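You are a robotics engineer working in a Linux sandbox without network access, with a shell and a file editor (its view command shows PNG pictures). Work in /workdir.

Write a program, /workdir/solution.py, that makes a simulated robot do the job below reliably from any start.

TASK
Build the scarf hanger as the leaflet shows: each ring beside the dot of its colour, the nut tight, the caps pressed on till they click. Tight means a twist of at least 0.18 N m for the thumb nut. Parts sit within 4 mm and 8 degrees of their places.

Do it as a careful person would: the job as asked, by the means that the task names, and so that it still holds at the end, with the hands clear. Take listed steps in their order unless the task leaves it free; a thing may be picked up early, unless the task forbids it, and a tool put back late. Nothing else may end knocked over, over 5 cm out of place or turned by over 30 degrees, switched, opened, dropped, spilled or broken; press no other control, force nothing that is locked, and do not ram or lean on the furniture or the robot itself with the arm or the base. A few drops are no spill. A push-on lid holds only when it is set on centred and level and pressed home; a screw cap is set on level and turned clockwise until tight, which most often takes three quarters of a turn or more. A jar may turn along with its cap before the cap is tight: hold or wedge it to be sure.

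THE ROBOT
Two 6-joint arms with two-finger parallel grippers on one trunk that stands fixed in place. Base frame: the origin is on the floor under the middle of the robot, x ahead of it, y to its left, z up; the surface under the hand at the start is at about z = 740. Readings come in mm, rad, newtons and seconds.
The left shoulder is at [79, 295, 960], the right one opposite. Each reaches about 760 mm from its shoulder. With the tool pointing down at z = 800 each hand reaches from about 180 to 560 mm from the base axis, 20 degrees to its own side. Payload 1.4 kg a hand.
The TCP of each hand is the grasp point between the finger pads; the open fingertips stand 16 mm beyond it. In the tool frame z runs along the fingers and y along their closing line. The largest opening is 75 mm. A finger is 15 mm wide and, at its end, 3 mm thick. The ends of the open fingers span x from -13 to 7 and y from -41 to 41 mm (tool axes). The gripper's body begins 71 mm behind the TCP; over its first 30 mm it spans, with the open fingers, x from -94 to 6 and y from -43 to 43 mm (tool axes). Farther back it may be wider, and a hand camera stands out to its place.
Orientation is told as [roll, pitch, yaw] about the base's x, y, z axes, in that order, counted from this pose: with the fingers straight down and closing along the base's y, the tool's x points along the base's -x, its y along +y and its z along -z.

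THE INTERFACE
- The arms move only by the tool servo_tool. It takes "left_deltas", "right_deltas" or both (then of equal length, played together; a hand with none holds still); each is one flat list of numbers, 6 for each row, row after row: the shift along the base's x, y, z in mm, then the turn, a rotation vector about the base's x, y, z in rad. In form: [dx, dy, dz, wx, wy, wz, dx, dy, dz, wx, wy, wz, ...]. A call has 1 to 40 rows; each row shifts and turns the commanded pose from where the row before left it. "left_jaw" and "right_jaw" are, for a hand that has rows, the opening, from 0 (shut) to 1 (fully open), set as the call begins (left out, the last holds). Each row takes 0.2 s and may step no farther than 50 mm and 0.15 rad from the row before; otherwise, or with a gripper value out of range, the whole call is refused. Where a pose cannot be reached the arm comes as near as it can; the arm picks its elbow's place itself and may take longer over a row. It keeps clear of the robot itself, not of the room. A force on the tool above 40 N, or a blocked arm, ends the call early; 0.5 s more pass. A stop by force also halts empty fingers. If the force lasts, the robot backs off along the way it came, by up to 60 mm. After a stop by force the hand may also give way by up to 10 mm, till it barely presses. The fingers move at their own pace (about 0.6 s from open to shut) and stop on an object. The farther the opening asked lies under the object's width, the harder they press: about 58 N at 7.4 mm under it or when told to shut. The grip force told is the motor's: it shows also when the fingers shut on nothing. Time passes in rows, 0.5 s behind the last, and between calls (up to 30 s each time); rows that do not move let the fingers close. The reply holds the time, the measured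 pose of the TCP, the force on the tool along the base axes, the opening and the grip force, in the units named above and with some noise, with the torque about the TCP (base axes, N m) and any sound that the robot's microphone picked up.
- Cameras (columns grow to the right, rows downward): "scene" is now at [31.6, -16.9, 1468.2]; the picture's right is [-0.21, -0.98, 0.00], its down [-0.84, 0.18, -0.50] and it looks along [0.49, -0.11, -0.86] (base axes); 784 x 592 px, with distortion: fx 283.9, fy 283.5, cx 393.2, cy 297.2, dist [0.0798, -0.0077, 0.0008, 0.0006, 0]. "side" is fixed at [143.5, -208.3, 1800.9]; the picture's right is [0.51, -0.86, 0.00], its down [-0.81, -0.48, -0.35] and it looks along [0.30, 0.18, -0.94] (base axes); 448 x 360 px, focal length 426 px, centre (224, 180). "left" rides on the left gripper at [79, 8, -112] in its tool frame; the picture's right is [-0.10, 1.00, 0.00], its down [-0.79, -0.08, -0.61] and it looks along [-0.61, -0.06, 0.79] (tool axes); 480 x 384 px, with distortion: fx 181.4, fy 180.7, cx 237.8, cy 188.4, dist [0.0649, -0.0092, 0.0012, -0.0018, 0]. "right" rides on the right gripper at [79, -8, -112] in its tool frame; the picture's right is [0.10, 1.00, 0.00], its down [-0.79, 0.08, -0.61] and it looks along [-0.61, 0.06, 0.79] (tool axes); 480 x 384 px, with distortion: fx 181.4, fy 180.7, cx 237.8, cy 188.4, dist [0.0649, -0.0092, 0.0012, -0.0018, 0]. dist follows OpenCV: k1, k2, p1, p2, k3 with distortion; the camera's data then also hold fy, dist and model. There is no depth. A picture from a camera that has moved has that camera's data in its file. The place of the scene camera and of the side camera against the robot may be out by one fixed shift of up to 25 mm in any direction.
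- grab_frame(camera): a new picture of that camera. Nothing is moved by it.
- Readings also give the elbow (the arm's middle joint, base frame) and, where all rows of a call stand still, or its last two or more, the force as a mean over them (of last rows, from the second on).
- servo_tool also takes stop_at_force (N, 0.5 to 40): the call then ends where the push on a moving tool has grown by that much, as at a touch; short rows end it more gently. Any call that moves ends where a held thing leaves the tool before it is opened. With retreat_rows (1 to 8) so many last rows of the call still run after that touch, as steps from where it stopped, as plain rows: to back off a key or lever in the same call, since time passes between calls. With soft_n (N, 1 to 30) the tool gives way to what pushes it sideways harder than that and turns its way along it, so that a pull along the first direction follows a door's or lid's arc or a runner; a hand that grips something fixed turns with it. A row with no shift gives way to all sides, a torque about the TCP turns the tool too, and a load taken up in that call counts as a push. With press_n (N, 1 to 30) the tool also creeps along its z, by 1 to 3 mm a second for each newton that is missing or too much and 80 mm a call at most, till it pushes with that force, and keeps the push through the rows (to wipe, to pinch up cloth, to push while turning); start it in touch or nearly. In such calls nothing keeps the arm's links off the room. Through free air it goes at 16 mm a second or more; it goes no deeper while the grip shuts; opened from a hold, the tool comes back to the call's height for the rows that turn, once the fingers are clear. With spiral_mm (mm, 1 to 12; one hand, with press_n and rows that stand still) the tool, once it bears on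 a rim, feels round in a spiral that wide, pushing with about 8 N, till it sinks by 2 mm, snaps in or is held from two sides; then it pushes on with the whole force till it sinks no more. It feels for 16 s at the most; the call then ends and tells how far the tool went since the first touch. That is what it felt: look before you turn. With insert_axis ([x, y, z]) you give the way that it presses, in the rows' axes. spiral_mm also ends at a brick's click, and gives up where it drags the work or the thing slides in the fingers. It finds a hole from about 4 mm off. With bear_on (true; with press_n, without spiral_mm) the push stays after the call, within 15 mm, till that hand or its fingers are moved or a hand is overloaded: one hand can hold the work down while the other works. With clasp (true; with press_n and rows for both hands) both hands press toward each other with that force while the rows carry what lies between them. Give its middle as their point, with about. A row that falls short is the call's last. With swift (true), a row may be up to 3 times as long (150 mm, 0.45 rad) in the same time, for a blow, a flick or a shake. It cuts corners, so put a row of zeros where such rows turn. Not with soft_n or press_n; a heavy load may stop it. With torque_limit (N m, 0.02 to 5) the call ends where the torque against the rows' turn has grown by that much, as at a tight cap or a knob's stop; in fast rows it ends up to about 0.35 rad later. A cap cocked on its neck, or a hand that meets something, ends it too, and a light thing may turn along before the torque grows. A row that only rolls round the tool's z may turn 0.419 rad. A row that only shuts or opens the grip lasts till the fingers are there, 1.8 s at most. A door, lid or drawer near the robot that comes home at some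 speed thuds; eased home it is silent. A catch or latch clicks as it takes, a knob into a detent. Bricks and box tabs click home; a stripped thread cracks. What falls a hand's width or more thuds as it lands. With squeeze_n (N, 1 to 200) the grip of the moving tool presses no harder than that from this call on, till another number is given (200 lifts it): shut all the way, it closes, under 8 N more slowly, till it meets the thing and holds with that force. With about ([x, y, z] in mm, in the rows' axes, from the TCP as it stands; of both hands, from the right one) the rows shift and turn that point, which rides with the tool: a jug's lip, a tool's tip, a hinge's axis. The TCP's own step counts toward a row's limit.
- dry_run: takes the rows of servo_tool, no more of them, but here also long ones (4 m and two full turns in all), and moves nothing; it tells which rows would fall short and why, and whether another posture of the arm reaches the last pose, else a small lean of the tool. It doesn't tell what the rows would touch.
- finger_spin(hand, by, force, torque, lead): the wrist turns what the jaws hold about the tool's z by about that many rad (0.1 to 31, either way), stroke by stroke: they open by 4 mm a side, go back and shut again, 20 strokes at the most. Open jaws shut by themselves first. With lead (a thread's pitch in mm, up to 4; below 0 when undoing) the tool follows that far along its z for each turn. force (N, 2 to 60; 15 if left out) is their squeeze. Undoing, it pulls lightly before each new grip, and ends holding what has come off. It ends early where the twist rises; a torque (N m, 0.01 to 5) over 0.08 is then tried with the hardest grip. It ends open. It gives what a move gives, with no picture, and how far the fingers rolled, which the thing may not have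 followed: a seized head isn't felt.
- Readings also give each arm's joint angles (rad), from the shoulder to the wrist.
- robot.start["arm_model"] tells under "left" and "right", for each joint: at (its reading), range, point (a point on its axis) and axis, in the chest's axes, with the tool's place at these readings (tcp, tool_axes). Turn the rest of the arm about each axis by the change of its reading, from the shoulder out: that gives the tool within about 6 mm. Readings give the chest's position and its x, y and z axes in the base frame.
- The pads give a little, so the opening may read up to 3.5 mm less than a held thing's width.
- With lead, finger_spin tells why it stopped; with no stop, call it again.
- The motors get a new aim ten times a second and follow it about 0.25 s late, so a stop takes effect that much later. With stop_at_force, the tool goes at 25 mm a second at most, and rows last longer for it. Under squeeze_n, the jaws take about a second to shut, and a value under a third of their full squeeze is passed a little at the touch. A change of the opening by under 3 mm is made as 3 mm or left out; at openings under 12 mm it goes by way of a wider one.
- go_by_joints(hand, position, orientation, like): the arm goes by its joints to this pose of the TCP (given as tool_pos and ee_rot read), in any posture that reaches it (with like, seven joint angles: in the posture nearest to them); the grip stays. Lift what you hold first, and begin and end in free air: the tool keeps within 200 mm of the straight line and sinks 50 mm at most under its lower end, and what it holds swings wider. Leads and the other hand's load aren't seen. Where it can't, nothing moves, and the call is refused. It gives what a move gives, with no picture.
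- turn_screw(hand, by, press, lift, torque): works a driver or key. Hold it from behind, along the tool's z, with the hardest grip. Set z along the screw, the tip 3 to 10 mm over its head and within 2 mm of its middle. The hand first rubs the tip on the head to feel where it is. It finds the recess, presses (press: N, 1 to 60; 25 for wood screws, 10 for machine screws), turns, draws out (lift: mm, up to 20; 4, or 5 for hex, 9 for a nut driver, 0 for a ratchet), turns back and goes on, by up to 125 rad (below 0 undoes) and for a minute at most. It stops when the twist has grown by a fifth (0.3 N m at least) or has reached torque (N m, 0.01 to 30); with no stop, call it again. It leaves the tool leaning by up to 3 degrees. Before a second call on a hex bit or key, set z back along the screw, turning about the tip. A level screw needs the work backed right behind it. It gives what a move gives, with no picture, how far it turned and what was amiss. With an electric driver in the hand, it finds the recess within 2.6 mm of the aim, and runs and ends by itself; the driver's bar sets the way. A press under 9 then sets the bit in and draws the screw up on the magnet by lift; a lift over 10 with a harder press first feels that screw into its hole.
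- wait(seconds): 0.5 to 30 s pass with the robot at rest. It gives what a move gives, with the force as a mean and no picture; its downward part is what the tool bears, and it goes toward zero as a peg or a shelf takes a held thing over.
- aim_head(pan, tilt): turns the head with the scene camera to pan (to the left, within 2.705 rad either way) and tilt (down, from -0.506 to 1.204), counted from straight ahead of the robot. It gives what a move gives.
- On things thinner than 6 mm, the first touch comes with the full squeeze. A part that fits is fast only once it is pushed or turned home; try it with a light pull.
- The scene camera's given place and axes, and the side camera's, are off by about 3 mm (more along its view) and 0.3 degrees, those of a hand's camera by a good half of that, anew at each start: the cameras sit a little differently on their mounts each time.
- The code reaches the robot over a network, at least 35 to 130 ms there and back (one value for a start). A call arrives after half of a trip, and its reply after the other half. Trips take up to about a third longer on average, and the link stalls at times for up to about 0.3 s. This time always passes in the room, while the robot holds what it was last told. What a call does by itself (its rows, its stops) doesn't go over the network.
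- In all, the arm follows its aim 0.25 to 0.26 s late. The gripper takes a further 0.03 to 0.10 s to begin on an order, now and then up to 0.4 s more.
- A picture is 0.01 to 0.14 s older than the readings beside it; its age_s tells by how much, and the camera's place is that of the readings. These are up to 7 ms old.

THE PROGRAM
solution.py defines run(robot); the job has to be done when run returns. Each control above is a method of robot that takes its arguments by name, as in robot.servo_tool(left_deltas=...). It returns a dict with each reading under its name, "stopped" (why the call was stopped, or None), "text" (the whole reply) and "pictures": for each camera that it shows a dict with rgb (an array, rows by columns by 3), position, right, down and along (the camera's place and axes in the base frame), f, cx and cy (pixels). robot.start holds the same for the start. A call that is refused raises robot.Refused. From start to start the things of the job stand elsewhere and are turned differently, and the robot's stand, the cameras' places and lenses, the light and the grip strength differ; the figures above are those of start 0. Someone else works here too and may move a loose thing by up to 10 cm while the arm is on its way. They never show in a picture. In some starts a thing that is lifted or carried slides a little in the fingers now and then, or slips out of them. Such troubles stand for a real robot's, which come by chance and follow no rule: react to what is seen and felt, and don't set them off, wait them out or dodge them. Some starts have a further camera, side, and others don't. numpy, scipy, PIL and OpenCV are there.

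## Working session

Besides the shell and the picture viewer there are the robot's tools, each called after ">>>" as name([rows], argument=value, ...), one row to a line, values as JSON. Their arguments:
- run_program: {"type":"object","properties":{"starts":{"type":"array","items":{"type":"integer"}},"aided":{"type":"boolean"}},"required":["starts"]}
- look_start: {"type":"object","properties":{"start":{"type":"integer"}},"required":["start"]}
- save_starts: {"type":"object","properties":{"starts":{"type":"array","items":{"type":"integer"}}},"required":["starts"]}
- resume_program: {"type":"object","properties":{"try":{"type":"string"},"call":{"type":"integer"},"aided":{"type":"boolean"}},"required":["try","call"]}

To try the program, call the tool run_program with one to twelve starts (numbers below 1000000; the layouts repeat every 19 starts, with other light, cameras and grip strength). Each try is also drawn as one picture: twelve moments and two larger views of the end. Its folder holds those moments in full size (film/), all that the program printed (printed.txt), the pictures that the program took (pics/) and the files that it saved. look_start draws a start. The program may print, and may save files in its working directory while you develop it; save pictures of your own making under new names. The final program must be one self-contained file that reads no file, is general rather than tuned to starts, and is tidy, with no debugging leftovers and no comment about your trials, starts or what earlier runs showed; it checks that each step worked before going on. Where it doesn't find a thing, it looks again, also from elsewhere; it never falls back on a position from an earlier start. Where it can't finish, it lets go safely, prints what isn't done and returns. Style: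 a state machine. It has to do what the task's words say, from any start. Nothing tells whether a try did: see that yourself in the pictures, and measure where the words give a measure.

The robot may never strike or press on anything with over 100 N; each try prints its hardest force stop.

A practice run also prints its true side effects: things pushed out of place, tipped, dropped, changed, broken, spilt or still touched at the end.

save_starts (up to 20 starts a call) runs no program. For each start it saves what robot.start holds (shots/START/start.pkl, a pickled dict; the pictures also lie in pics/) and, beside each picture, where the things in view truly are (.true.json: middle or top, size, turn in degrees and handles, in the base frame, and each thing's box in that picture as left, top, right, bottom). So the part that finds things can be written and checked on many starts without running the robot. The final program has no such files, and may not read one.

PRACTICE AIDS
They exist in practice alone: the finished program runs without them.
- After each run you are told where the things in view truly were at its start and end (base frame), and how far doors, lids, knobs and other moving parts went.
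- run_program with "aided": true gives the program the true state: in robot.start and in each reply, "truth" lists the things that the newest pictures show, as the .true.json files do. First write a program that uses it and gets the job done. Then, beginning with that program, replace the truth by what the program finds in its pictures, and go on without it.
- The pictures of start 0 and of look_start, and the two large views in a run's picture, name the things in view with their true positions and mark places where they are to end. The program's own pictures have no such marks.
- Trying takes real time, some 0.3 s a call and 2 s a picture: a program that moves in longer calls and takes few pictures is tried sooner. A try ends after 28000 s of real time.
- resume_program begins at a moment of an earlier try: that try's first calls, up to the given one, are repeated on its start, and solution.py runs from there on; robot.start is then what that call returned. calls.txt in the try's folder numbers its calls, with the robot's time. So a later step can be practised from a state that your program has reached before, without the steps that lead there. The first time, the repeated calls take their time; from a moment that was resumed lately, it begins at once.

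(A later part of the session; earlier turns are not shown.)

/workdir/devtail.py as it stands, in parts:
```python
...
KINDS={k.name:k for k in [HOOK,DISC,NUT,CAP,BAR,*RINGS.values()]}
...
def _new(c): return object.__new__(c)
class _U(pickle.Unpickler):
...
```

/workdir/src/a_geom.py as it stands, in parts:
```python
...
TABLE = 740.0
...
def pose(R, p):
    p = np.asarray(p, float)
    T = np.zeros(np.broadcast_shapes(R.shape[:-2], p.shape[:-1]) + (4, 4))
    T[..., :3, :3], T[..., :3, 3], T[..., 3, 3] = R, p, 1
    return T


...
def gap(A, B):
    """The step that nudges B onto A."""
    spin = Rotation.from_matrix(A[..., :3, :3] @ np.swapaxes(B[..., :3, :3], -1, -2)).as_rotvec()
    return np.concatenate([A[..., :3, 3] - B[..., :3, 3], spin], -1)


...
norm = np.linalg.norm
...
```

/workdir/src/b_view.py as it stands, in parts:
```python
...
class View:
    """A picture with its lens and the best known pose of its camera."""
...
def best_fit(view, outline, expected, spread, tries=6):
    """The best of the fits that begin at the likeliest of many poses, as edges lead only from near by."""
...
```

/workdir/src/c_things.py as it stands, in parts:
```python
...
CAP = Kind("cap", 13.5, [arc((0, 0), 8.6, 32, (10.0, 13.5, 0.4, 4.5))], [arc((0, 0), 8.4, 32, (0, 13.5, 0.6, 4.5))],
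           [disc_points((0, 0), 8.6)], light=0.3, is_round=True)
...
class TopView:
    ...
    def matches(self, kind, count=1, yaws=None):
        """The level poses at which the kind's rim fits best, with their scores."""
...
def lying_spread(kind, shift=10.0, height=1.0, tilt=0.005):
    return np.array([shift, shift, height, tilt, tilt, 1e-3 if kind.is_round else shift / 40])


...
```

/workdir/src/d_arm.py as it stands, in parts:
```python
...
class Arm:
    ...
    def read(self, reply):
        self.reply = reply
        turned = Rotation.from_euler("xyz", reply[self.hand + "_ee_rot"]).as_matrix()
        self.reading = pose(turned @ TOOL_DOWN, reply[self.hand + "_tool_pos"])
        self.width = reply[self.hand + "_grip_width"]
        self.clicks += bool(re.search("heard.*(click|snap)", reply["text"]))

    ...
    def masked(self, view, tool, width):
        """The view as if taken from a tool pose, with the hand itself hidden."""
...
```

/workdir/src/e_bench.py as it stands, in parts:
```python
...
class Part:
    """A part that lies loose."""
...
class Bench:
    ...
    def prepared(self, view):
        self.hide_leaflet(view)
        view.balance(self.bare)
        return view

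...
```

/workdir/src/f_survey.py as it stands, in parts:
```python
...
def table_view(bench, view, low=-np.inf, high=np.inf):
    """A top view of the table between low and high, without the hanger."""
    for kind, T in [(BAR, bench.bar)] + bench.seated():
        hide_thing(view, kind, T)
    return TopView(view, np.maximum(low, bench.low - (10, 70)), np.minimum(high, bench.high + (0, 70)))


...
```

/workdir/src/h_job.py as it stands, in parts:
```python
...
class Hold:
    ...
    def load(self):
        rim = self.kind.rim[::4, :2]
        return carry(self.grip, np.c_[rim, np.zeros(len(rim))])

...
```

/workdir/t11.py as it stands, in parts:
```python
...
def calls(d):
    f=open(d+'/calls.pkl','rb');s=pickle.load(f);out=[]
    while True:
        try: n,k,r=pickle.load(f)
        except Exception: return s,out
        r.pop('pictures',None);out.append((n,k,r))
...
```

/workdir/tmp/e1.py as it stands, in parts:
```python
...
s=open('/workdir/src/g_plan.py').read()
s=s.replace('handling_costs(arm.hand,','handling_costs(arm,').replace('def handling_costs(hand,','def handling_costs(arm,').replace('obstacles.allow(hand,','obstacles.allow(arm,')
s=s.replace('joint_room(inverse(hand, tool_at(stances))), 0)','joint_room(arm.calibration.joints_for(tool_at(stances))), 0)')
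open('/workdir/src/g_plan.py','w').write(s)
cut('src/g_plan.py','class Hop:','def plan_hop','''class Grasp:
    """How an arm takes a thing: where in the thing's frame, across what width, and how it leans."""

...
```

```bash
cd /workdir && sed -n 290,560p src/h_job.py; cat devtail.py xa.py build.py sm.sh ed.py off.py
```

```text
        self.grip(grasp)
        for _ in range(3):
            self.sight_bar(self.look(arm))
            note("slide", gap(self.site, bench.bar))
            if bar_apart(self.site, bench.bar) < 5:
                break
            grip = inv(bench.bar) @ arm.calibration.true_tool(arm.command)
            if arm.servo(arm.calibration.reading_for(slide(bench.bar, self.site) @ grip), pace=0.2, rest=2):
                raise Trouble("the bar does not slide")
            bench.bar = self.site
        self.relocating = False
        self.release(arm)
        return State.SURVEY

    def pick(self):
        grasp, part = self.hop.grasp, self.hop.part
        view, kind = self.reach_over(grasp, part.pose), part.kind
        fit = best_fit(view, kind.outline, part.pose, lying_spread(kind, 4, 1.5))
        note("pick", kind.name, fit, view, gap(fit.pose, part.pose)[:3])
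        if fit.share < 0.4:
            self.bench.parts.remove(part)
            raise Trouble(f"the {kind.name} is not where it was")
        part.pose = levelled(fit.pose)
        floor = self.lower(grasp, part.pose)
        self.grip(grasp)
        sight = carry(fit.pose, [kind.middle])[0] - view.pose[:3, 3]
        lying = nudged(levelled(fit.pose, fit.pose[2, 3]), np.r_[sight / sight[2] * (floor - fit.pose[2, 3]), 0, 0, 0])
        self.bench.parts.remove(part)
        self.hold = Hold(grasp, lying, self.look(grasp.arm))
        grasp.arm.rise(30)
        return State.MOUNT if self.hop.seat else State.LAY

    def carry_to(self, lift):
        hold = self.hold
        if not hold.lost:
            self.travel(hold.arm, self.hop.end_grasp.stance(self.hop.goal, lift), load=hold.load())
        if hold.lost:
            raise Trouble(f"the {hold.kind.name} has slipped out of the fingers")

    def set_down(self):
        hold, arm = self.hold, self.hold.arm
        arm.touch_down(hold.pose[2, 3] - TABLE - 2)
        arm.rise_to(arm.tool[2, 3] + 0.7)
        self.bench.parts.append(Part(hold.kind, levelled(hold.pose)))
        self.release(arm)

    def lay(self):
        self.carry_to(26)
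        self.set_down()
        return State.SURVEY

    # -------- mounting

    def sight_seat(self):
        """Where the held part has to go, by a new picture of it and of the bar."""
        hold, view = self.hold, self.look(self.hold.arm)
        hold.follow(view)
        bar = self.sight_bar(view)
        x, y, z = (bar @ self.seat.pose)[:3, 3]
        goal = flat(x, y, yaw_of(hold.pose if hold.kind.is_round else bar), z)
        note("sight", gap(hold.pose, goal)[:3], np.degrees(gap(hold.pose, goal)[3:]))
        return goal

    def hover(self, goal):
        """Brings the held part's hole just over its pin, and tells where its seat is."""
        hold, arm = self.hold, self.hold.arm
        for stage in range(6):
            miss = gap(raised(goal, self.seat.lift + 2.5), hold.pose)[:3]
            if norm(miss[:2]) < 0.4 + 0.12 * stage and miss[2] > -2:
                break
            if miss[2] > 1.2:
                arm.rise_to(arm.tool[2, 3] + miss[2] + 1)
            else:
                arm.shift(np.r_[0.7 * miss[:2], min(miss[2], 0) * 0.7, 0, 0, 0], pace=0.1)
            goal = self.sight_seat()
        return goal

    def comes_free(self, height):
        """Lifts the held part off its pin. Where the bar comes along, sets both down again."""
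        arm = self.hold.arm
        before = (self.sight_bar(self.look(arm)) @ self.seat.pose)[2, 3]
        arm.rise_to(arm.tool[2, 3] + height)
        lifted = (self.sight_bar(self.look(arm)) @ self.seat.pose)[2, 3] - before
        note("lifted", lifted)
        if lifted > 2.5:
            arm.touch_down(lifted - 1)
        return lifted <= 2.5

    def thread(self):
        """Puts the held part's hole over its pin. Where it lands on the pin's tip, it is rubbed about on it."""
        hold, arm, lift = self.hold, self.hold.arm, self.seat.lift

        def depth():
            return goal[2, 3] + lift - hold.pose[2, 3]

        arm.move([raised(self.sight_seat() @ inv(hold.grip), lift + 7)])
        for attempt in range(4):
            goal = self.hover(self.sight_seat())
            arm.rise(depth() - 6.5, pace=0.06, rest=2)
            note("SUNK", attempt, depth(), gap(hold.pose, goal)[:2], arm.push)
            if depth() < 3 and hold.kind.is_round:
                arm.turn_about(hold.pose[:3, 3], [0.2, -0.2, 0], rest=2)
                note("TWISTED", depth(), gap(hold.pose, goal)[:2], arm.push)
            goal = self.sight_seat()
            for radius in (2.0, 2.8, 3.5):
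                miss = gap(goal, hold.pose)[:2]
                if depth() > 3 or norm(miss) > 6:
                    break
                arm.rub(0.7 * miss, radius)
                goal = self.sight_seat()
                note("RUBBED", depth(), gap(hold.pose, goal)[:2], arm.push)
            note("DEPTH", depth(), gap(hold.pose, goal)[:2])
            if depth() > 3 and norm(gap(hold.pose, goal)[:2]) < 3 or not self.comes_free(max(depth(), 0) + 4):
                return goal
        raise Trouble(f"the {hold.kind.name} does not go on its pin")

    def mount(self):
        hold, arm, seat = self.hold, self.hold.arm, self.seat
        self.carry_to(seat.lift + 12)
        clicks = arm.clicks
        goal = self.thread()
        if seat.kind is CAP:
            seat.done = arm.clicks > clicks or arm.press_home()
        elif seat.kind is not NUT:
            arm.touch_down(hold.pose[2, 3] - goal[2, 3])
            note("DOWN", gap(hold.pose, goal), arm.push)
            if hold.pose[2, 3] - goal[2, 3] > 2:
                arm.turn_about(goal[:3, 3], [0.1, -0.1, 0], rest=2)
                arm.touch_down(0)
                note("DOWN2", gap(hold.pose, goal), arm.push)
        arm.rise_to(arm.tool[2, 3] + 0.7)
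        self.release(arm)
        seat.filled = True
        return self.succeeded() if seat.done else State.INSPECT

    def succeeded(self):
        self.setbacks = 0
        return State.SURVEY

    def seat_fit(self, view):
        """The fit of the newest part in its seat, and how far off it sits."""
        seat, bar = self.seat, self.sight_bar(view)
        fit = best_fit(view, seat.kind.outline, bar @ seat.pose, np.array([0.7, 0.7, 3, 0.04, 0.04, 0.04]))
        note("SEATED", seat.kind.name, fit, view, gap(inv(bar) @ fit.pose, seat.pose))
        return fit, gap(inv(bar) @ fit.pose, seat.pose)

    def inspect(self):
        seat, grasp = self.seat, self.hop.end_grasp
        stance = grasp.stance(self.bench.bar @ seat.pose, LOOK_HEIGHT)
        if effort(grasp.arm.stance, stance) > 40:
            self.travel(grasp.arm, stance)
        fit, off = self.seat_fit(self.look(grasp.arm))
        loose = seat.kind in (NUT, CAP)
        if (fit.share < 0.4 or norm(off[:2]) > 3 or off[2] > (seat.lift if loose else 2.7)
                or abs(off[5]) > 0.1 and not seat.kind.is_round):
            seat.filled = False
            self.bench.parts += [Part(seat.kind, levelled(fit.pose))] * (not seat.kind.is_round)
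            raise Trouble(f"the {seat.kind.name} does not sit in its seat")
        seat.checked, seat.done = True, not loose
        return State.SURVEY if loose else self.succeeded()

    def press(self):
        bench, seat = self.bench, self.seat
        costs = [handling_costs(arm, CAP, (bench.bar @ seat.pose)[None], bench.obstacles())[0] for arm in self.arms]
        grasp = easiest(self.arms, CAP, costs)
        if grasp is None:
            raise Trouble("the cap is out of reach")
        arm = grasp.arm
        self.travel(arm, grasp.stance(bench.bar @ seat.pose, LOOK_HEIGHT), width=0)
        self.sight_bar(self.look(arm))
        arm.approach(tool_at(grasp.stance(bench.bar @ seat.pose, CAP.height)), (12, 7, 3))
        clicked, firm = arm.press_home(), arm.push > 0.8 * FIRM_PUSH
        height = arm.stance[2]
        arm.withdraw(32)
        if not (clicked or firm and abs(height - BAR_TOP - CAP.height) < 3):
            raise Trouble("the cap does not click")
        seat.done = True
        return self.succeeded()

    def stroke(self, plan, nut, idle, snug):
        """Takes the nut and turns it, in one sweep while it runs free and by small steps once it is snug.
        Tells how hard it came to turn."""
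        arm = plan.arm

        def commands(first, last):
            yaws = np.linspace(first, last, int(abs(last - first) / 0.12) + 2)[1:]
            return arm.calibration.reading_for(tool_at([(*nut[:2], nut[2] - TABLE + 3, yaw, 0) for yaw in yaws]))

        arm.servo(commands(arm.stance[3], plan.high), rest=2, pace=1.0 if idle else 0.2)
        if effort(arm.stance, np.r_[nut[:2], NUT_GRIP_HEIGHT, plan.high, 0]) > 20:
            raise Trouble("the hand does not get to the nut")
        arm.servo(width=0, rest=6, squeeze_n=200 if snug else 15)
        if not 22 < arm.width < 31:
            raise Trouble("the fingers did not close on the nut")
        twist = 0.0
        if snug:
            for yaw in np.arange(plan.high, plan.low + 0.07, -0.07)[:14]:
                arm.servo(commands(yaw, yaw - 0.07), rest=3)
                twist = arm.twist - np.median(idle or [0.05])
                note("twist", arm.stance, twist, arm.peer.stance)
                if twist > FINAL_TWIST:
                    break
        elif arm.servo(commands(plan.high, plan.low), rest=2, torque_limit=SNUG_TWIST):
            twist = SNUG_TWIST
        else:
            idle.append(arm.twist)
        note("stroke", arm.stance, arm.twist, twist, arm.peer.stance)
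        arm.servo(width=NUT_OPENING, rest=3, squeeze_n=200)
        return twist

    def tighten(self):
        bench, seat = self.bench, self.seat
        plan = plan_tightening(self.arms, bench.bar, bench.obstacles(BAR))
        arm, helper, idle, twist = plan.arm, plan.arm.peer, [], 0.0
        self.travel(arm, np.r_[plan.stud[:2], 55, plan.high, 0], width=NUT_OPENING)
        self.sight_bar(self.look(arm))
        if norm(carry(bench.bar, [[0, STUD_Y, 0]])[0] - plan.stud) > 10:
            raise Trouble("the bar has moved")
        self.travel(helper, plan.steadying.stance(bench.bar, LOOK_HEIGHT), width=opening(plan.steadying.width))
        self.lower(plan.steadying, bench.bar)
        helper.servo(width=plan.steadying.width + 9, rest=3)
        nut = (self.sight_bar(self.look(arm)) @ seat.pose)[:3, 3]
        arm.move(tool_at([(*nut[:2], NUT_GRIP_HEIGHT + 16, plan.high, 0)]))
        for _ in range(8 + int(50 / (plan.high - plan.low))):
            twist = self.stroke(plan, nut, idle, twist >= SNUG_TWIST)
            if twist > FINAL_TWIST:
                break
        arm.withdraw(32)
        self.release(helper)
        if twist <= FINAL_TWIST or self.seat_fit(self.look(arm))[1][2] > 4.5:
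            self.setbacks += 2
            raise Trouble("the nut does not come down tight")
        seat.done, self.site = True, None
        return self.succeeded()

    # -------- troubles and the end

    def recover(self):
        if self.bench is None:
            return State.EXPLORE
        hold, hop = self.hold, self.hop
        if hold and not hold.lost:
            seat, hop.seat = hop.seat, None
            if seat and hold.kind is NUT and norm(gap(hold.pose, self.bench.bar @ seat.pose)[:3]) < seat.lift + 4:
                if not self.comes_free(8):
                    seat.filled = True
                    self.release(hold.arm)
                    return State.INSPECT
            hold.arm.withdraw(max(TABLE + 45 - hold.pose[2, 3], 0))
            hop.goal, hop.end_grasp = hop.part.pose, hop.grasp
            return State.LAY
        self.hold = None
        for arm in self.arms:
            if arm.stance[2] < 28:
                self.release(arm)
        return State.SURVEY

    def finish(self):
        with contextlib.suppress(Trouble, self.robot.Refused):
            if self.hold:
                self.set_down()
            if self.bench:
                self.park()
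        seats = self.bench.seats if self.bench else seats_in_order(COLOURS)
        missing = [seat.kind.name for seat in seats if not seat.done]
        print("Not done: " + ", ".join(missing) + "." if missing else "The hanger is built.")
        return State.END


# ======== DEV
import pickle, time, base64, zlib, traceback
np.set_printoptions(precision=2, suppress=True, linewidth=190)
_N=[0];QUIET={'  touch','cand','  lag','bar','  stage'}
def checkpoint(b):
    if b.bench: save_state(b)
    print('==',getattr(b.robot,'n',0)+getattr(b.robot,'base',0),b.state.name,'%.0fs'%b.arms[0].reply['time'],'real %.0f'%(time.time()-_T0))
_T0=time.time()
def overlay(view, fits, tag, k=2):
    im=cv2.resize(np.clip(view.rgb[...,::-1]*110,0,255).astype(np.uint8),None,fx=k,fy=k,interpolation=cv2.INTER_CUBIC)
    im[cv2.resize(view.hidden,None,fx=k,fy=k,interpolation=cv2.INTER_NEAREST)>0,0]+=20
    for f in fits:
        P,_=silhouette(f._outline,f.pose,view.pose[:3,3])
        for u,a,s in zip(view.project(P),f.agree,f.seen):
            if s: cv2.circle(im,tuple(np.round((u+.5)*k-.5).astype(int).tolist()),0,(0,255,0) if a else (0,0,255),-1)
    _N[0]+=1;cv2.imwrite('o%03d_%s.jpg'%(_N[0],tag.replace(' ','_')),im,[1,92,cv2.IMWRITE_JPEG_SAMPLING_FACTOR,cv2.IMWRITE_JPEG_SAMPLING_FACTOR_444])
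_fi=Fit.__init__
def _fi2(self,view,outline,*a,**k):
    self._outline=outline;_fi(self,view,outline,*a,**k)
Fit.__init__=_fi2
def fs(f): return 'n%d/%.2f p%s r%s sw%.2f'%(f.count,f.share,f.pose[:3,3],np.degrees(Rotation.from_matrix(f.pose[:3,:3]).as_euler('xyz')),f.swell)
def note(tag,*a):
    fits=[x for x in a if isinstance(x,Fit)];views=[x for x in a if isinstance(x,View)]
    if tag not in QUIET: print(tag,*[fs(x) if isinstance(x,Fit) else ('%.2f'%x if isinstance(x,float) else x) for x in a if not isinstance(x,View)])
    if views and tag!='cand': overlay(views[0],fits,tag)

KINDS={k.name:k for k in [HOOK,DISC,NUT,CAP,BAR,*RINGS.values()]}
class _P(pickle.Pickler):
    def persistent_id(s,o):
        if isinstance(o,Kind): return o.name
        if isinstance(o,State): return '@s'+o.name
        if o is s.robot: return '@robot'
        if isinstance(o,type) and o.__module__==__name__: return '@c'+o.__name__
        if isinstance(o,type(note)) and o.__module__==__name__: return '@c'+o.__name__
    def reducer_override(s,o):
        if type(o).__module__==__name__ and not isinstance(o,type): return _new,(type(o),),o.__dict__
        return NotImplemented
def _new(c): return object.__new__(c)
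class _U(pickle.Unpickler):
    def persistent_load(s,i): return s.robot if i=='@robot' else State[i[2:]] if i[:2]=='@s' else globals()[i[2:]] if i[:2]=='@c' else KINDS[i]
def save_state(b,name=None):
    n=getattr(b.robot,'n',0)+getattr(b.robot,'base',0)
    with open(name or 's%d.pkl'%n,'wb') as f:
        p=_P(f);p.robot=b.robot;fx=b.bench.fixed;b.bench.fixed=None;p.dump((n,{k:v for k,v in b.__dict__.items() if not callable(v)}));b.bench.fixed=fx

def load_state(robot,name):
    u=_U(open(name,'rb'));u.robot=robot;n,d=u.load();robot.base=n;b=_new(Builder);b.__dict__.update(d)
    b.bench.fixed={m:b.bench.furniture(16+m) for m in (-8,0,8,34)};return b
def tr(a,name):
    return [(t['centre'],t.get('yaw')) for t in a.reply.get('truth',[]) if t['name']==name]
LIMIT=[1800,4200]
class Recorder:
    def __init__(s,robot):
        s.robot=robot;s.start=robot.start;s.Refused=robot.Refused;s.base=0;s.t0=time.time();s.f=open('calls.pkl','wb');pickle.dump(dict(robot.start),s.f);s.n=0
    def __getattr__(s,name):
        def call(**k):
            if s.n>LIMIT[0] or time.time()-s.t0>LIMIT[1]: print('WATCHDOG');raise SystemExit
            r=getattr(s.robot,name)(**k);s.n+=1;pickle.dump((name,k,dict(r)),s.f);s.f.flush()
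            for l in r['text'].split('\n'):
                if not l.startswith(('time','left_','right_','left j','right j','chest','head pan','taken','truth')): print('  TEXT',s.n+s.base,l[:160])
            return r
        return call
class Replay:
    class Refused(Exception): pass
    def __init__(s,path,skip=0):
        s.f=open(path,'rb');s.start=pickle.load(s.f);s.n=0;s.base=0
        for _ in range(skip): pickle.load(s.f)
    def __getattr__(s,name):
        def call(**k):
            n,kk,r=pickle.load(s.f);s.n+=1
            if n!=name: raise EOFError('diverged at %d %s %s'%(s.n,n,name))
            return r
        return call
def run(robot):
    try: Builder(Recorder(robot)).run()
    except Exception: traceback.print_exc(file=__import__('sys').stdout)
    print('-'*2000)
import sys,glob
s=''.join(open(f).read() for f in sorted(glob.glob('/workdir/src/*.py')))
s+=open('/workdir/devtail.py').read()
for f in sys.argv[1:]: s+=open(f).read()
open('/workdir/solution.py','w').write(s);compile(s,'solution.py','exec')
#!/bin/bash
# summary of a run
for d in runs/$1_start*; do echo "#### $d $(grep '^==' $d/printed.txt | tail -1)"; grep -nE "^Trying|TEXT|Traceback|WATCHDOG|^Not done|is built|Error" $d/printed.txt | grep -vE "heard: snap|torque grew" | sed 's/approached as far as the arm can: //' | cut -c1-${3:-150} | awk '{k=$0; gsub(/[0-9]+/,"",k); c[k]++; if (c[k]<=2) print}' | head -${2:-10}; done
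def sub(p,*pairs):
    p='/workdir/'+p;s=open(p).read()
    for a,b in pairs:
        assert s.count(a)==1,(p,a,s.count(a))
        s=s.replace(a,b)
    open(p,'w').write(s)
def cut(p,a,b,new):
    p='/workdir/'+p;s=open(p).read();assert s.count(a)==1,(a,s.count(a));i=s.index(a);j=s.index(b,i+1) if b else len(s)
    open(p,'w').write(s[:i]+new+s[j:])
"""python3 off.py RUN_DIR CALL STATE [nstates]: replay from a checkpoint with current sources"""
import sys,glob,os
for f in sorted(glob.glob('/workdir/src/*.py'))+['/workdir/devtail.py']: exec(compile(open(f).read(),f,'exec'))
def resume(d,n,state=None):
    d=os.path.abspath(d);first=min(int(os.path.basename(f)[1:-4]) for f in glob.glob(d+'/s[0-9]*.pkl'));first=first if first>10 else 0
    b=load_state(Replay(d+'/calls.pkl',n-first),d+'/s%d.pkl'%n)
    if state: b.state=State[state]
    return b
def checkpoint(b): print('==',b.state.name)
if __name__=='__main__':
    b=resume(sys.argv[1],int(sys.argv[2]),sys.argv[3]);os.system('rm -rf /workdir/tmp/rp');os.makedirs('/workdir/tmp/rp');os.chdir('/workdir/tmp/rp')
    try:
        for _ in range(int(sys.argv[4])): checkpoint(b);b.state=getattr(b,b.state.name.lower())()
    except (EOFError,Trouble) as e: print('END',e)
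```

View /workdir/start0/pics/000_scene.png

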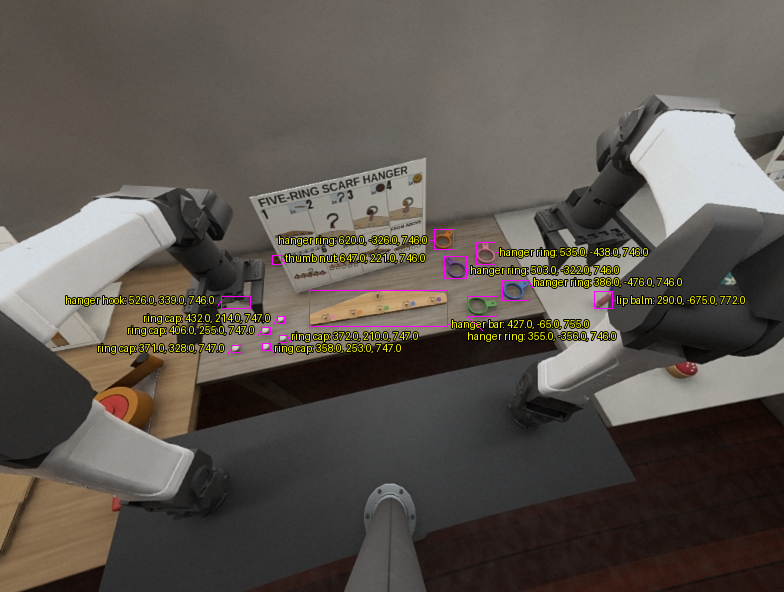

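```bash
cd /workdir && cat t30.py t31.py t34.py t11.py t15.py t_site.py; ls runs | tail -15; df -h . | tail -1
```

```text
import sys,glob,re,collections
out=collections.defaultdict(list)
for run in sys.argv[1:]:
  for d in sorted(glob.glob('runs/%s_start*'%run)):
    L=open(d+'/printed.txt').read().split('\n');kind=None;cur=None
    for i,l in enumerate(L):
        if l.startswith('HOP'): kind=re.match(r'HOP (.*?) (left|right)',l)[1];kind='ring' if 'ring' in kind else kind;w=l.split('[')[1].split(']')[0].split()[3];pit=l.split(']')[1].split()[0]
        if l.startswith('=='):
            if cur is not None: out[kind].append(cur);cur=None
            if 'MOUNT' in l: cur='%s:%d w%s p%s '%(d[-2:],i+1,w,pit[:-3])
        elif cur is not None:
            t=l.split()
            if l.startswith('SUNK'): cur+=' |S%s'%t[2]
            if l.startswith('TWISTED'): cur+=' T%s'%t[1]
            if l.startswith('RUBBED'): cur+=' R%s'%t[1]
            if l.startswith('DEPTH'): cur+=' D%s'%t[1]
            if l.startswith('DOWN'): cur+=' dn%s'%l.split('[')[1].split()[2]
            if l.startswith('Trying'): cur+=' !!'+l.split(':')[-1][-28:]
for k,v in out.items():
    easy=[c for c in v if re.fullmatch(r'\S+ \S+ \S+  \|S\S+ D\S+( dn\S+)?',c)]
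    print('###',k,len(v),'first go',len(easy),'depths',sorted(round(float(re.search(r' D(\S+)',c)[1]),1) for c in easy)[:12],'dn',sorted(round(float(m[1]),1) for c in easy if (m:=re.search(r' dn(\S+)',c)))[-6:])
    for c in v:
        if c not in easy: print('  ',c[:230])
from t11 import *
import collections
rows=collections.defaultdict(list)
num=lambda s:np.array([float(x) for x in re.findall(r'-?\d+\.?\d*',s)])
for run in sys.argv[1:]:
  for d in sorted(glob.glob('runs/%s_start*'%run)):
    s,C=calls(d);L=open(d+'/printed.txt').read().split('\n');cur=None
    for i,l in enumerate(L):
        if l.startswith('HOP'): m=re.match(r'HOP (.*?) (left|right) \[(.*?)\] (\S+)',l);kind='ring' if 'ring' in m[1] else m[1];h=m[2];spot=num(m[3]);pit=float(m[4])
        if l.startswith('=='):
            if cur is not None and cur['D'] and cur['D'][-1][0]>3 and not cur.get('bad'):
                T=rd(next(c[2] for c in C[cur['n']+2:] if h+'_ee_rot' in c[2]),h);st=stance_of(T);cam=carry(T,[[79,8 if h=='left' else -8,-112]])[0]
                hole=carry(flat(st[0],st[1],st[3]-spot[2],TABLE+st[2]+8),[[-spot[0],-spot[1],0]])[0];v=hole-cam;u=v[:2]/norm(v[:2]);w=np.array([-u[1],u[0]]);tan=norm(v[:2])/-v[2]
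                e=cur['D'][-1][1:];land=[x for x in cur['S']+cur['R'] if x[0]<2.3]
                rows[kind].append((d[-2:]+':%d'%cur['i'],pit,tan,e@u,e@w,[(x[0],x[1:]@u,x[1:]@w) for x in land],cur['dn']))
            cur=dict(n=int(l.split()[1]),i=i+1,S=[],R=[],D=[],dn=None) if 'MOUNT' in l else None
        elif cur is not None:
            if l.startswith('SUNK'): cur['sunk']=1
            if l.startswith('sight') and cur.pop('sunk',0):
                x=num(l);lift=dict(hook=23.2,ring=11.7,cap=8.1)|{'clamp disc':19.6,'thumb nut':10.6};cur['S'].append(np.r_[lift[kind]-x[2],x[:2]])
            if l.startswith('RUBBED'): cur['R'].append(num(l)[:3])
            if l.startswith('DEPTH'): cur['D'].append(num(l)[:3])
            if l.startswith('DOWN'): cur['dn']=num(l.split('[')[1])[2]
for k,v in rows.items():
    a=np.array([r[1:5] for r in v]);print('###',k,len(v),'tan %.2f'%a[:,1].mean(),'along %.2f +- %.2f  across %.2f +- %.2f'%(a[:,2].mean(),a[:,2].std(),a[:,3].mean(),a[:,3].std()))
    for r in v:
        if r[5] or k=='hook': print('  %s p%d tan %.2f thr(%.1f %.1f) dn %s | '%(r[0],r[1],r[2],r[3],r[4],r[6]),' '.join('%.1f(%.1f %.1f)'%x for x in r[5][:9]))
import sys,glob,re,cv2,numpy as np,mont
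# overlays of a tag at printed lines: t34.py tag dir:line ...   (the last one at or before the line)
tag=sys.argv[1];ims=[]
for a in sys.argv[2:]:
    d,l=a.split(':');d='runs/'+d.replace('_','_start');L=open(d+'/printed.txt').read().split('\n')[:int(l)];n=sum(x.startswith(tag) for x in L)
    F=sorted(glob.glob(d+'/o*_%s.jpg'%tag),key=lambda f:int(re.search(r'/o(\d+)_',f)[1]))
    im=cv2.imread(F[n-1]);im=im[80:520,200:760].copy() if im.shape[1]==960 else cv2.resize(im[440:900,400:1200],(560,322))
    cv2.putText(im,a+' '+' '.join([x for x in L if x.startswith(tag)][-1].split('p[')[0].split()[1:]),(3,14),0,0.5,(0,255,255),1);ims.append(im)
mont.mont(ims,'tmp/a.png',3,1)
import sys,glob,os,pickle,re
for f in sorted(glob.glob('/workdir/src/*.py'))+['/workdir/devtail.py']: exec(compile(open(f).read(),f,'exec'))
def calls(d):
    f=open(d+'/calls.pkl','rb');s=pickle.load(f);out=[]
    while True:
        try: n,k,r=pickle.load(f)
        except Exception: return s,out
        r.pop('pictures',None);out.append((n,k,r))
def rd(r,h): return pose(Rotation.from_euler('xyz',r[h+'_ee_rot']).as_matrix()@TOOL_DOWN,r[h+'_tool_pos'])
if __name__=='__main__':
  for d in sys.argv[1:]:
    s,C=calls(d);seen=0
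    for i,(n,k,r) in enumerate(C):
        m=re.search(r'(left|right) hand out of reach.*\(row (\d+): (.*)\)',r['text']) or re.search(r'the (left|right) (forearm) (leant.*)',r['text'])
        if m and seen<4:
            seen+=1;h=m[1];T=rd(r,h)
            print(d[-7:],i+1,h,m[2],m[3][:50],'| st',stance_of(T),'q',np.array(r[h+'_joint angles']),'el',np.round(r[h+'_elbow']))
from t11 import *
d=sys.argv[1];s,C=calls(d);h=sys.argv[4];prev=None
for i in range(int(sys.argv[2]),int(sys.argv[3])):
    n,k,r=C[i]
    if h+'_ee_rot' not in r: continue
    dl=np.reshape(k.get(h+'_deltas',np.zeros(6)),(-1,6));q=np.array(r[h+'_joint angles']);T=rd(r,h)
    print(i+1,len(dl),dl.sum(0)[:3],k.get(h+'_jaw',''),'moved',T[:3,3]-(prev[0] if prev else 0),'dq',np.round(1000*(q-(prev[1] if prev else 0))).astype(int),'w',r[h+'_grip_width'],'F',np.array(r.get(h+'_mean force',r[h+'_ft_force'])))
    prev=T[:3,3],q
print(q)
exec(open('/workdir/t_layouts.py').read().split("if __name__")[0])
ims=[];QUIET.add('site')
for s in map(int,sys.argv[1:]) if sys.argv[1:] else range(19):
    B=layout(s);be=B.bench;t0=time.time();o=str(s)
    def do(ps,zone,t=None):
        global o
        o+=' '+('' if t else '-')+ps[0].kind.name[0]
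        for _ in range(6):
            try: h=plan_fetch(be,B.arms,ps,zone,t)
            except Trouble: o+='XX';be.parts.remove(ps[0]);return
            o+='%s%s%d'%('' if h.part in ps else '!',h.grasp.arm.hand[0].upper(),round(np.degrees(h.grasp.pitch)))
            h.part.pose=h.goal
            if h.seat: be.parts.remove(h.part);return
            if not t and h.part in ps: return
        o+='LOOP'
    for i,t in enumerate(be.seats):
        if i in (0,3):
            site=choose_site(be,B.arms);zone=be.reserved(site)
            if i==3: im=draw(be,[(BAR,site)]+[(t.kind,site@t.pose) for t in be.seats[:8]]);cv2.putText(im,str(s),(5,20),0,.7,(0,0,0),2);ims.append(im[:300])
            for p in [p for p in be.parts if lies_in(zone,p)]: do([p],zone)
            if site is not be.bar: g=gap(site,be.bar);sg=sliding_grasp(be,B.arms,site,be.obstacles(BAR));o+=' [%d,%d,%d]%s'%(g[0],g[1],np.degrees(g[5]),sg and round(np.degrees(sg.pitch)))
            be.bar=site
        ps=[p for p in be.parts if p.kind is t.kind]
        if ps: do(ps,be.reserved(be.bar),t)
        t.filled=t.done=True
        if t.kind is NUT: tp=plan_tightening(B.arms,be.bar,be.obstacles(BAR));o+='(%.1f %s %.1f %s)'%(tp.cost,tp.arm.hand[0],tp.high-tp.low,tp.steadying and round(np.degrees(tp.steadying.pitch)))
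    print(o,'%.0fs'%(time.time()-t0),flush=True)
import mont;mont.mont(ims,"/workdir/tmp/site%d.png"%len(ims),4,.8)
026_start46
027_start0
028_start34
029_start40
029_start41
029_start43
029_start44
029_start45
029_start47
029_start48
029_start49
029_start51
029_start53
029_start54
029_start55
/dev/vda        252G   17G   65G  21% /
```

```bash
cd /workdir && python3 t30.py 029 | cut -c1-200; python3 t31.py 029 | cut -c1-190 | head -70
```

```text
### hook 15 first go 5 depths [3.1, 4.6, 5.0, 5.3, 11.6] dn [-1.4, -0.2, 0.2, 0.3, 0.6]
   41:60 w7.8 p0  |S3.35 D3.41 dn3.03 dn2.66
   43:59 w7.8 p8  |S-0.28 R-0.47 R0.20 R0.61 D0.61 |S-0.17 R0.08 R0.38 R0.43 D0.43 |S4.12 D4.39 dn-0.4
   45:40 w7.8 p16  |S0.75 R10.71 D10.71 dn-1.8
   48:50 w7.8 p8  |S1.47 R6.51 D6.51 dn-1.04
   49:137 w7.8 p24  |S0.86 R0.65 R0.98 R1.25 D1.25 |S1.37 R0.99 R0.78 R0.61 D0.61 |S0.89 R0.73 R0.87 R1.11 D1.11 |S0.95 R1.16 R0.86 R0.95 D0.95 !!hook does not go on its pin.
   51:49 w7.8 p24  !!ook has slid in the fingers.
   51:96 w7.8 p24  !!the bar is not where it was.
   51:153 w7.8 p8  |S0.63 R0.76 R0.99 R1.26 D1.26 |S4.64 D4.74 dn1.58
   53:76 w7.8 p0  |S2.54 R3.90 D3.90 dn16.65 dn9.87
   55:87 w7.8 p0  |S2.70 D4.51 |S2.16 R5.21 D5.21 dn-5.13
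### clamp disc 14 first go 8 depths [3.7, 4.3, 5.2, 5.9, 6.2, 6.8, 7.1, 8.2] dn [-0.9, -0.9, -0.6, -0.2, 0.0, 0.2]
   51:222 w36. p32  |S-0.07 T1.42 R1.35 R1.16 R0.74 D0.74 !!isc has slid in the fingers.
   51:284 w36. p0  |S1.67 T12.63 D12.79 dn-1.48
   54:81 w36. p24  |S2.15 T2.04 R1.53 R1.45 R1.47 D1.47 |S1.85 T2.04 R1.45 R1.44 R1.40 D1.40 |S1.87 T1.77 R1.37 R1.33 R1.36 D1.36 |S2.16 T5.80 D5.44 dn0.65
   55:142 w36. p0  !!isc has slid in the fingers.
   55:157 w36. p0  !!isc has slid in the fingers.
   55:172 w36. p0  |S0.14 T8.33 D9.51 dn-0.75
### thumb nut 12 first go 7 depths [3.6, 3.9, 4.0, 4.5, 4.9, 5.6, 5.8] dn []
   41:133 w28. p0  |S-0.31 T3.92 D3.67
   44:176 w28. p24  |S0.38 T4.08 D4.21
   49:355 w28. p0  |S-0.70 T-0.59 R-1.12 R-1.11 R-1.12 D-1.12 |S4.15 D3.81
   54:211 w28. p0  !!ose is now the measured one.
   54:224 w28. p0  |S-0.37 T-0.04 R-0.20 R-0.33 R-0.24 D-0.24 |S0.17 T4.81 !!nut has slid in the fingers.
### ring 52 first go 34 depths [3.3, 3.4, 3.5, 3.7, 4.0, 4.5, 4.7, 5.1, 5.2, 5.3, 5.4, 5.5] dn [1.1, 1.3, 1.3, 1.4, 1.4, 1.9]
   43:325 w6. p0  |S2.55 R8.51 D8.51 dn0.99
   44:384 w57.8 p0  !!ing has slid in the fingers.
   44:429 w57.8 p0  |S-0.56 R3.15 D3.15 dn0.71
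   45:173 w57.8 p8  |S3.76 R6.98 D6.98 dn0.4
   45:217 w57.8 p0  |S1.98 R10.13 D10.13 dn-0.74
   47:343 w6. p0  |S1.34 R0.98 R1.09 R0.77 D0.77 |S4.02 D4.46 dn0.08
   48:199 w6. p0  |S-0.32 R4.52 D4.52 dn2. dn2.01
   49:455 w57.8 p0  |S1.90 R6.64 D6.64 dn-0.
   49:605 w57.8 p0  !!the bar is not where it was.
   49:631 w57.8 p0  !!the bar is not where it was.
   49:671 w57.8 p0  !!the bar is not where it was.
   49:689 w57.8 p8  |S2.40 R5.07 D5.07 dn0.59
   51:510 w6. p0  |S1.04 R7.82 D7.82 dn2.55 dn0.01
   54:385 w57.8 p0  |S2.45 R3.71 D3.71 dn0.68
   54:480 w6. p0  |S1.89 R7.77 D7.77 dn0.52
   54:514 w6. p0  |S4.99 D4.46 dn5.13 dn5.07
   55:390 w6. p0  |S1.54 R2.70 R2.50 R2.65 D2.65 |S4.98 D5.33 dn-0.91
   55:505 w6. p0  |S-0.33 R8.97 D8.97 dn0.84
### cap 45 first go 38 depths [3.2, 3.4, 4.0, 4.1, 4.7, 4.9, 4.9, 4.9, 5.0, 5.1, 5.2, 5.4] dn []
   43:500 w17. p0  |S3.08 R6.63 D6.63
   43:590 w17. p24  |S-0.75 T-1.08 D-1.46 |S-0.77 T6.66 D6.61 |S-0.90 T1.91 D1.83 |S-0.44 T-0.78 D-1.35 !! cap does not go on its pin.
   43:694 w17. p24  |S-0.40 T-0.53 R-0.66 R-0.87 R-0.90 D-0.90 |S6.18 D5.96
   45:536 w17. p0  |S1.18 T6.09 D6.01
   47:574 w17. p0  |S1.13 T5.58 D5.66
   48:485 w17. p0  |S0.93 T5.07 D4.75
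   51:654 w17. p0  |S2.14 T5.34 D5.49
### hook 12 tan 0.60 along -0.30 +- 0.90  across -0.70 +- 0.51
  40:69 p8 tan 0.59 thr(-1.1 -0.5) dn 0.58 |  
  41:60 p0 tan 0.33 thr(-0.5 -1.1) dn 2.66 |  
  43:59 p8 tan 0.60 thr(-0.3 -0.5) dn -0.4 |  -0.5(0.6 0.2) -0.2(0.1 1.6) -0.5(0.4 0.3) 0.2(0.7 0.3) 0.6(0.7 0.4) 0.1(0.2 1.7) 0.4(0.2 1.6) 0.4(0.3 1.6)
  44:72 p16 tan 0.71 thr(0.3 -0.5) dn -0.25 |  
  45:40 p16 tan 0.99 thr(1.2 -0.7) dn -1.8 |  0.9(1.0 -0.4)
  47:86 p8 tan 0.58 thr(-0.4 -1.3) dn 0.32 |  
  48:50 p8 tan 0.58 thr(-0.1 -1.3) dn -1.04 |  1.6(1.2 -0.6)
  49:275 p16 tan 0.56 thr(0.4 0.4) dn -1.39 |  
  51:153 p8 tan 0.57 thr(-0.6 0.0) dn 1.58 |  0.7(1.1 1.3) 0.8(0.8 1.3) 1.0(0.7 1.3) 1.3(0.5 1.3)
  53:76 p0 tan 0.25 thr(-2.5 -0.8) dn 9.87 |  
  54:39 p16 tan 1.05 thr(-0.6 -1.4) dn 0.17 |  
  55:87 p0 tan 0.36 thr(0.6 -0.7) dn -5.13 |  
### clamp disc 11 tan 1.10 along 0.30 +- 0.99  across -0.19 +- 0.59
  54:81 p24 tan 1.68 thr(2.9 0.5) dn 0.65 |  1.5(2.0 -2.6) 1.5(2.5 -2.0) 1.4(1.4 -1.7) 1.5(2.1 -2.6) 1.4(1.5 -2.1) 1.5(1.4 -1.9) 1.4(2.5 -1.9) 1.4(2.5 -1.8) 1.4(2.0 -1.4)
### thumb nut 10 tan 0.91 along -0.26 +- 0.63  across -0.20 +- 0.50
  49:355 p0 tan 0.69 thr(-1.3 -0.4) dn None |  -1.1(1.8 0.7) -1.1(1.7 0.7) -1.1(1.6 0.7) -1.1(1.5 0.7)
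### ring 48 tan 0.74 along -0.05 +- 0.64  across -0.16 +- 0.50
  44:429 p0 tan 0.97 thr(-1.2 0.5) dn 0.71 |  -0.7(-0.6 0.1)
  47:343 p0 tan 0.34 thr(0.1 -0.4) dn 0.08 |  0.9(-2.1 -1.7) 1.0(-3.2 -1.7) 1.1(-3.4 -1.2) 0.8(-3.8 -1.0)
  48:199 p0 tan 0.85 thr(-0.4 -0.5) dn 2.01 |  -0.1(2.2 0.5)
  49:455 p0 tan 1.03 thr(1.7 -0.9) dn -0.0 |  2.1(2.5 0.1)
  49:689 p8 tan 1.29 thr(1.1 1.0) dn 0.59 |  2.2(-0.5 -0.6)
  51:510 p0 tan 0.36 thr(-0.5 0.3) dn 0.01 |  1.8(-1.1 -2.0)
  54:385 p0 tan 0.36 thr(-0.1 -0.5) dn 0.68 |  1.5(-0.7 -0.6)
  54:480 p0 tan 0.37 thr(-0.7 0.5) dn 0.52 |  2.0(-0.9 -1.2)
  55:505 p0 tan 0.41 thr(-0.6 -0.6) dn 0.84 |  -0.8(2.1 0.1)
### cap 44 tan 0.73 along -0.15 +- 0.46  across -0.17 +- 0.25
  43:694 p24 tan 1.68 thr(-1.4 0.3) dn None |  -1.0(4.2 -2.4) -0.7(2.2 -2.2) -0.9(2.2 -2.0) -0.9(1.5 -1.8)
```

```bash
cd /workdir && cat > t35.py <<'EOF'
# dump the pick views of a run: state file, view, known pose
import sys,glob,os,re,pickle
SRC=sys.argv[2] if len(sys.argv)>2 else '/workdir/src'
for f in sorted(glob.glob(SRC+'/*.py'))+['/workdir/devtail.py']: exec(compile(open(f).read(),f,'exec'))
def note(*a): pass
out=[]
for d in sorted(glob.glob('runs/%s_start*'%sys.argv[1])):
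    f=open(d+'/calls.pkl','rb');pickle.load(f);C=[]
    while True:
        try: C.append(pickle.load(f))
        except Exception: break
    L=open(d+'/printed.txt').read().split('\n')
    for i,l in enumerate(L):
        if l.startswith('==') and 'PICK' in l and any(x.startswith('pick') for x in L[i+1:i+5]):
            n=int(l.split()[1]);u=_U(open(d+'/s%d.pkl'%n,'rb'));u.robot=None;_,D=u.load();b=_new(Builder);b.__dict__.update(D)
            k=next(k for k in range(n,len(C)) if C[k][0]=='grab_frame');arm=b.hop.grasp.arm;arm.read(C[k-1][2])
            v=b.bench.prepared(arm.masked(View(C[k][2]['pictures'][arm.hand]),arm.tool,arm.width));v.rgb=v.rgb.astype(np.float16)
            end=next(j for j in range(i+1,len(L)) if L[j].startswith('==') or j==len(L)-1)
            be=b.bench
            out.append(dict(tag='%s:%d'%(d[-2:],i+1),view=v.__dict__,kind=b.hop.part.kind.name,pose=b.hop.part.pose,bar=be.bar,low=be.low,high=be.high,colours=be.colours,
                 seated=[(k.name,T) for k,T in be.seated()],others=[(p.kind.name,p.pose) for p in be.parts if p is not b.hop.part],
                 result=[x for x in L[i+1:end] if x.startswith(('pick','Trying','grip'))]))
pickle.dump(out,open('tmp/picks%s.pkl'%sys.argv[1],'wb'));print(len(out))
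EOF
python3 t35.py 029; cat t32.py; cat t_layouts.py | head -50
```

```text
238
from t11 import *
def note(*a): pass
for d in sorted(sum((glob.glob('runs/%s_start*'%r) for r in sys.argv[1:]),[])):
    f=open(d+'/calls.pkl','rb');s=pickle.load(f)
    while True:
        n,k,r=pickle.load(f)
        if n=='grab_frame': break
    view=View(r['pictures']['scene'])
    x, y = np.meshgrid(np.arange(380, 560, 6), np.arange(-350, 350, 6))
    view.balance(np.c_[x.ravel(), y.ravel(), np.full(x.size, TABLE)])
    try: fit=find_bar(view,(200,-400),(760,400))
    except Trouble as e: print(d,e);overlay(view,[],'x');continue
    view.pose[2,3]-=fit.pose[2,3]-TABLE;bar=levelled(fit.pose);low,high=find_table(view,bar)
    leaflet = find_leaflet(view, (low[0] + 150, bar[1, 3] - 250), (high[0] - 60, bar[1, 3] + 250));c=read_dots(view,bar)
    f2=Bench(bar,c,low,high,leaflet).fit_bar(view) if c and leaflet is not None else fit
    print(d[-7:],fs(fit),low,None if leaflet is None else leaflet[:2,3]-low,c and ''.join(x[0] for x in c),'%d/%.2f z%.1f'%(f2.count,f2.share,f2.pose[2,3]))
import glob,json,os,sys
for f in sorted(glob.glob('/workdir/src/*.py')): exec(compile(open(f).read(),f,'exec'))
exec(open('/workdir/devtail.py').read())
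def truth(s):
    T={}
    for f in sorted(glob.glob(f'/workdir/shots/{s}/pics/*.true.json')):
        for t in json.load(open(f))['things']:
            if 'centre' in t: T[(t['name'],tuple(t['centre']))]=t
    return list(T.values())
COL=list(COLOURS)
def layout(s):
    d=pickle.load(open(f'/workdir/shots/{s}/start.pkl','rb'));tr=truth(s);fn=f'/workdir/tmp/lay{s}.pkl'
    b=[t for t in tr if t['name']=='hanger bar'][0];tb=flat(*b['centre'][:2],np.radians(b['yaw']))
    lo,hi,lf,cs=pickle.load(open(fn,'rb'));ys=[t['centre'][1] for t in tr if t['name'] in('hanger ring','hanger hook','ring cap','thumb nut','clamp disc')]
    if abs(hi[1]-lo[1]-935)>25: c=(max(ys)+min(ys))/2;lo[1]=c-467;hi[1]=c+467
    class R: start=d
    B=Builder(R);B.bench=Bench(tb,COL,lo,hi,lf);cs=iter(cs)
    for t in tr:
        k={'hanger hook':HOOK,'clamp disc':DISC,'thumb nut':NUT,'ring cap':CAP}.get(t['name']) or (RINGS[next(cs)] if t['name']=='hanger ring' else None)
        if k: B.bench.parts.append(Part(k,flat(*t['centre'][:2],np.radians(t['yaw']))@flat(0,{HOOK:-43}.get(k,0 if k.is_round else 31),0,0)))
    return B
def draw(bench,extra=()):
    im=np.full((330,560,3),255,np.uint8);px=lambda P:np.round(np.c_[280-np.asarray(P)[:,1]*.42,350-np.asarray(P)[:,0]*.42]).astype(np.int32)
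    cv2.polylines(im,[px(box_points(bench.low[0],bench.high[0],bench.low[1],bench.high[1]))],True,(0,0,0))
    cv2.fillPoly(im,[px(carry(bench.leaflet,np.c_[box_points(-210,210,0,115),np.zeros(4)]))],(200,200,200))
    for h in HANDS: cv2.circle(im,tuple(px([ARM_BASE[h]])[0].tolist()),int(500*.42),(200,220,200))
    C={'pink':(200,120,255),'orange':(0,140,255),'green':(0,170,0),'blue':(255,80,0),'purple':(160,0,130)}
    for k,T,fill in [(BAR,bench.bar,1)]+[(p.kind,p.pose,1) for p in bench.parts]+[(k,T,0) for k,T in extra]:
        for pc in k.pieces:
            c=C.get(k.name.split()[0],(90,160,200) if k is BAR else (60,60,60));P=[px(carry(T,np.c_[pc,np.zeros(len(pc))]))]
            cv2.fillPoly(im,P,c) if fill else cv2.polylines(im,P,True,(0,0,255))
    return im
if __name__=='__main__':
    ims=[]
    for s in map(int,sys.argv[1:]) if sys.argv[1:] else range(19):
        B=layout(s);im=draw(B.bench,[(t.kind,B.bench.bar@t.pose) for t in B.bench.seats[:8]]);cv2.putText(im,str(s),(5,20),0,.7,(0,0,0),2);ims.append(im[:300])
        lt=[t for t in truth(s) if t['name']=='leaflet']
        print(s,B.bench.low,B.bench.leaflet[:2,3],'%.0f'%np.degrees(yaw_of(B.bench.leaflet)),[(t['centre'],t['yaw'],t.get('size')) for t in lt])
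    import mont;mont.mont(ims,"/workdir/tmp/a.png",4,.8)
```

```bash
cd /workdir && cat > t36.py <<'EOF'
from t11 import *
def note(*a): pass
def load(run='029'):
    P=pickle.load(open('tmp/picks%s.pkl'%run,'rb'))
    for p in P:
        v=_new(View);v.__dict__.update(p['view']);v.rgb=v.rgb.astype(np.float32);p['view']=v;p['kind']=KINDS[p['kind']]
        be=_new(Bench);be.bar,be.low,be.high=p['bar'],p['low'],p['high'];be.seated=lambda p=p:[(KINDS[k],T) for k,T in p['seated']];p['bench']=be
        be.parts=[Part(KINDS[k],T) for k,T in p['others']]
    return P
if __name__=='__main__':
  rows=[]
  for p in load():
    v,kind,be=p['view'],p['kind'],p['bench'];part=Part(kind,p['pose']);t0=time.time()
    old=best_fit(v,kind.outline,part.pose,lying_spread(kind,4,1.5))
    top=table_view(be,v,part.place-110,part.place+110)
    M=top.matches(kind,4 if kind is CAP else 2)
    if kind is CAP: M=sorted([m for m in M if m[0]>0.5],key=lambda m:norm(m[1][:2,3]-part.place))
    if not M: print(p['tag'],kind.name,'NO MATCH',old.share);continue
    sc,T=M[0];new=best_fit(v,kind.outline,T,lying_spread(kind,3,2.5))
    g=gap(new.pose,old.pose);g0=gap(new.pose,part.pose)
    odd=norm(g[:2])>1.5 or old.share<0.6 or new.share<0.6 or sc<0.5 or any('Trying' in x for x in p['result'])
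    rows.append((kind.name,sc,old.share,new.share,new.pose[2,3]-TABLE,norm(g0[:2])))
    if odd: print(p['tag'],kind.name,'sc %.2f old %.2f new %.2f z%.1f'%(sc,old.share,new.share,new.pose[2,3]-TABLE),'new-old',g[:2],'%.0f'%np.degrees(g[5]),'moved %.0f %.0f'%(norm(g0[:2]),np.degrees(g0[5])),[x.split(':')[-1][-30:] for x in p['result'] if 'Trying' in x],flush=True)
  for k in ('hook','disc','nut','ring','cap'):
    a=np.array([r[1:] for r in rows if k in r[0]]);print(k,len(a),'q10',np.quantile(a,.1,axis=0),'med',np.median(a,0),'q90',np.quantile(a,.9,axis=0))
EOF
time python3 t36.py
```

```text
Traceback (most recent call last):
  File "/workdir/t36.py", line 12, in <module>
    for p in load():
             ~~~~^^
  File "/workdir/t36.py", line 6, in load
    v=_new(View);v.__dict__.update(p['view']);v.rgb=v.rgb.astype(np.float32);p['view']=v;p['kind']=KINDS[p['kind']]
      ^^^^
NameError: name '_new' is not defined

real	0m0.908s
user	0m0.702s
sys	0m0.226s
```

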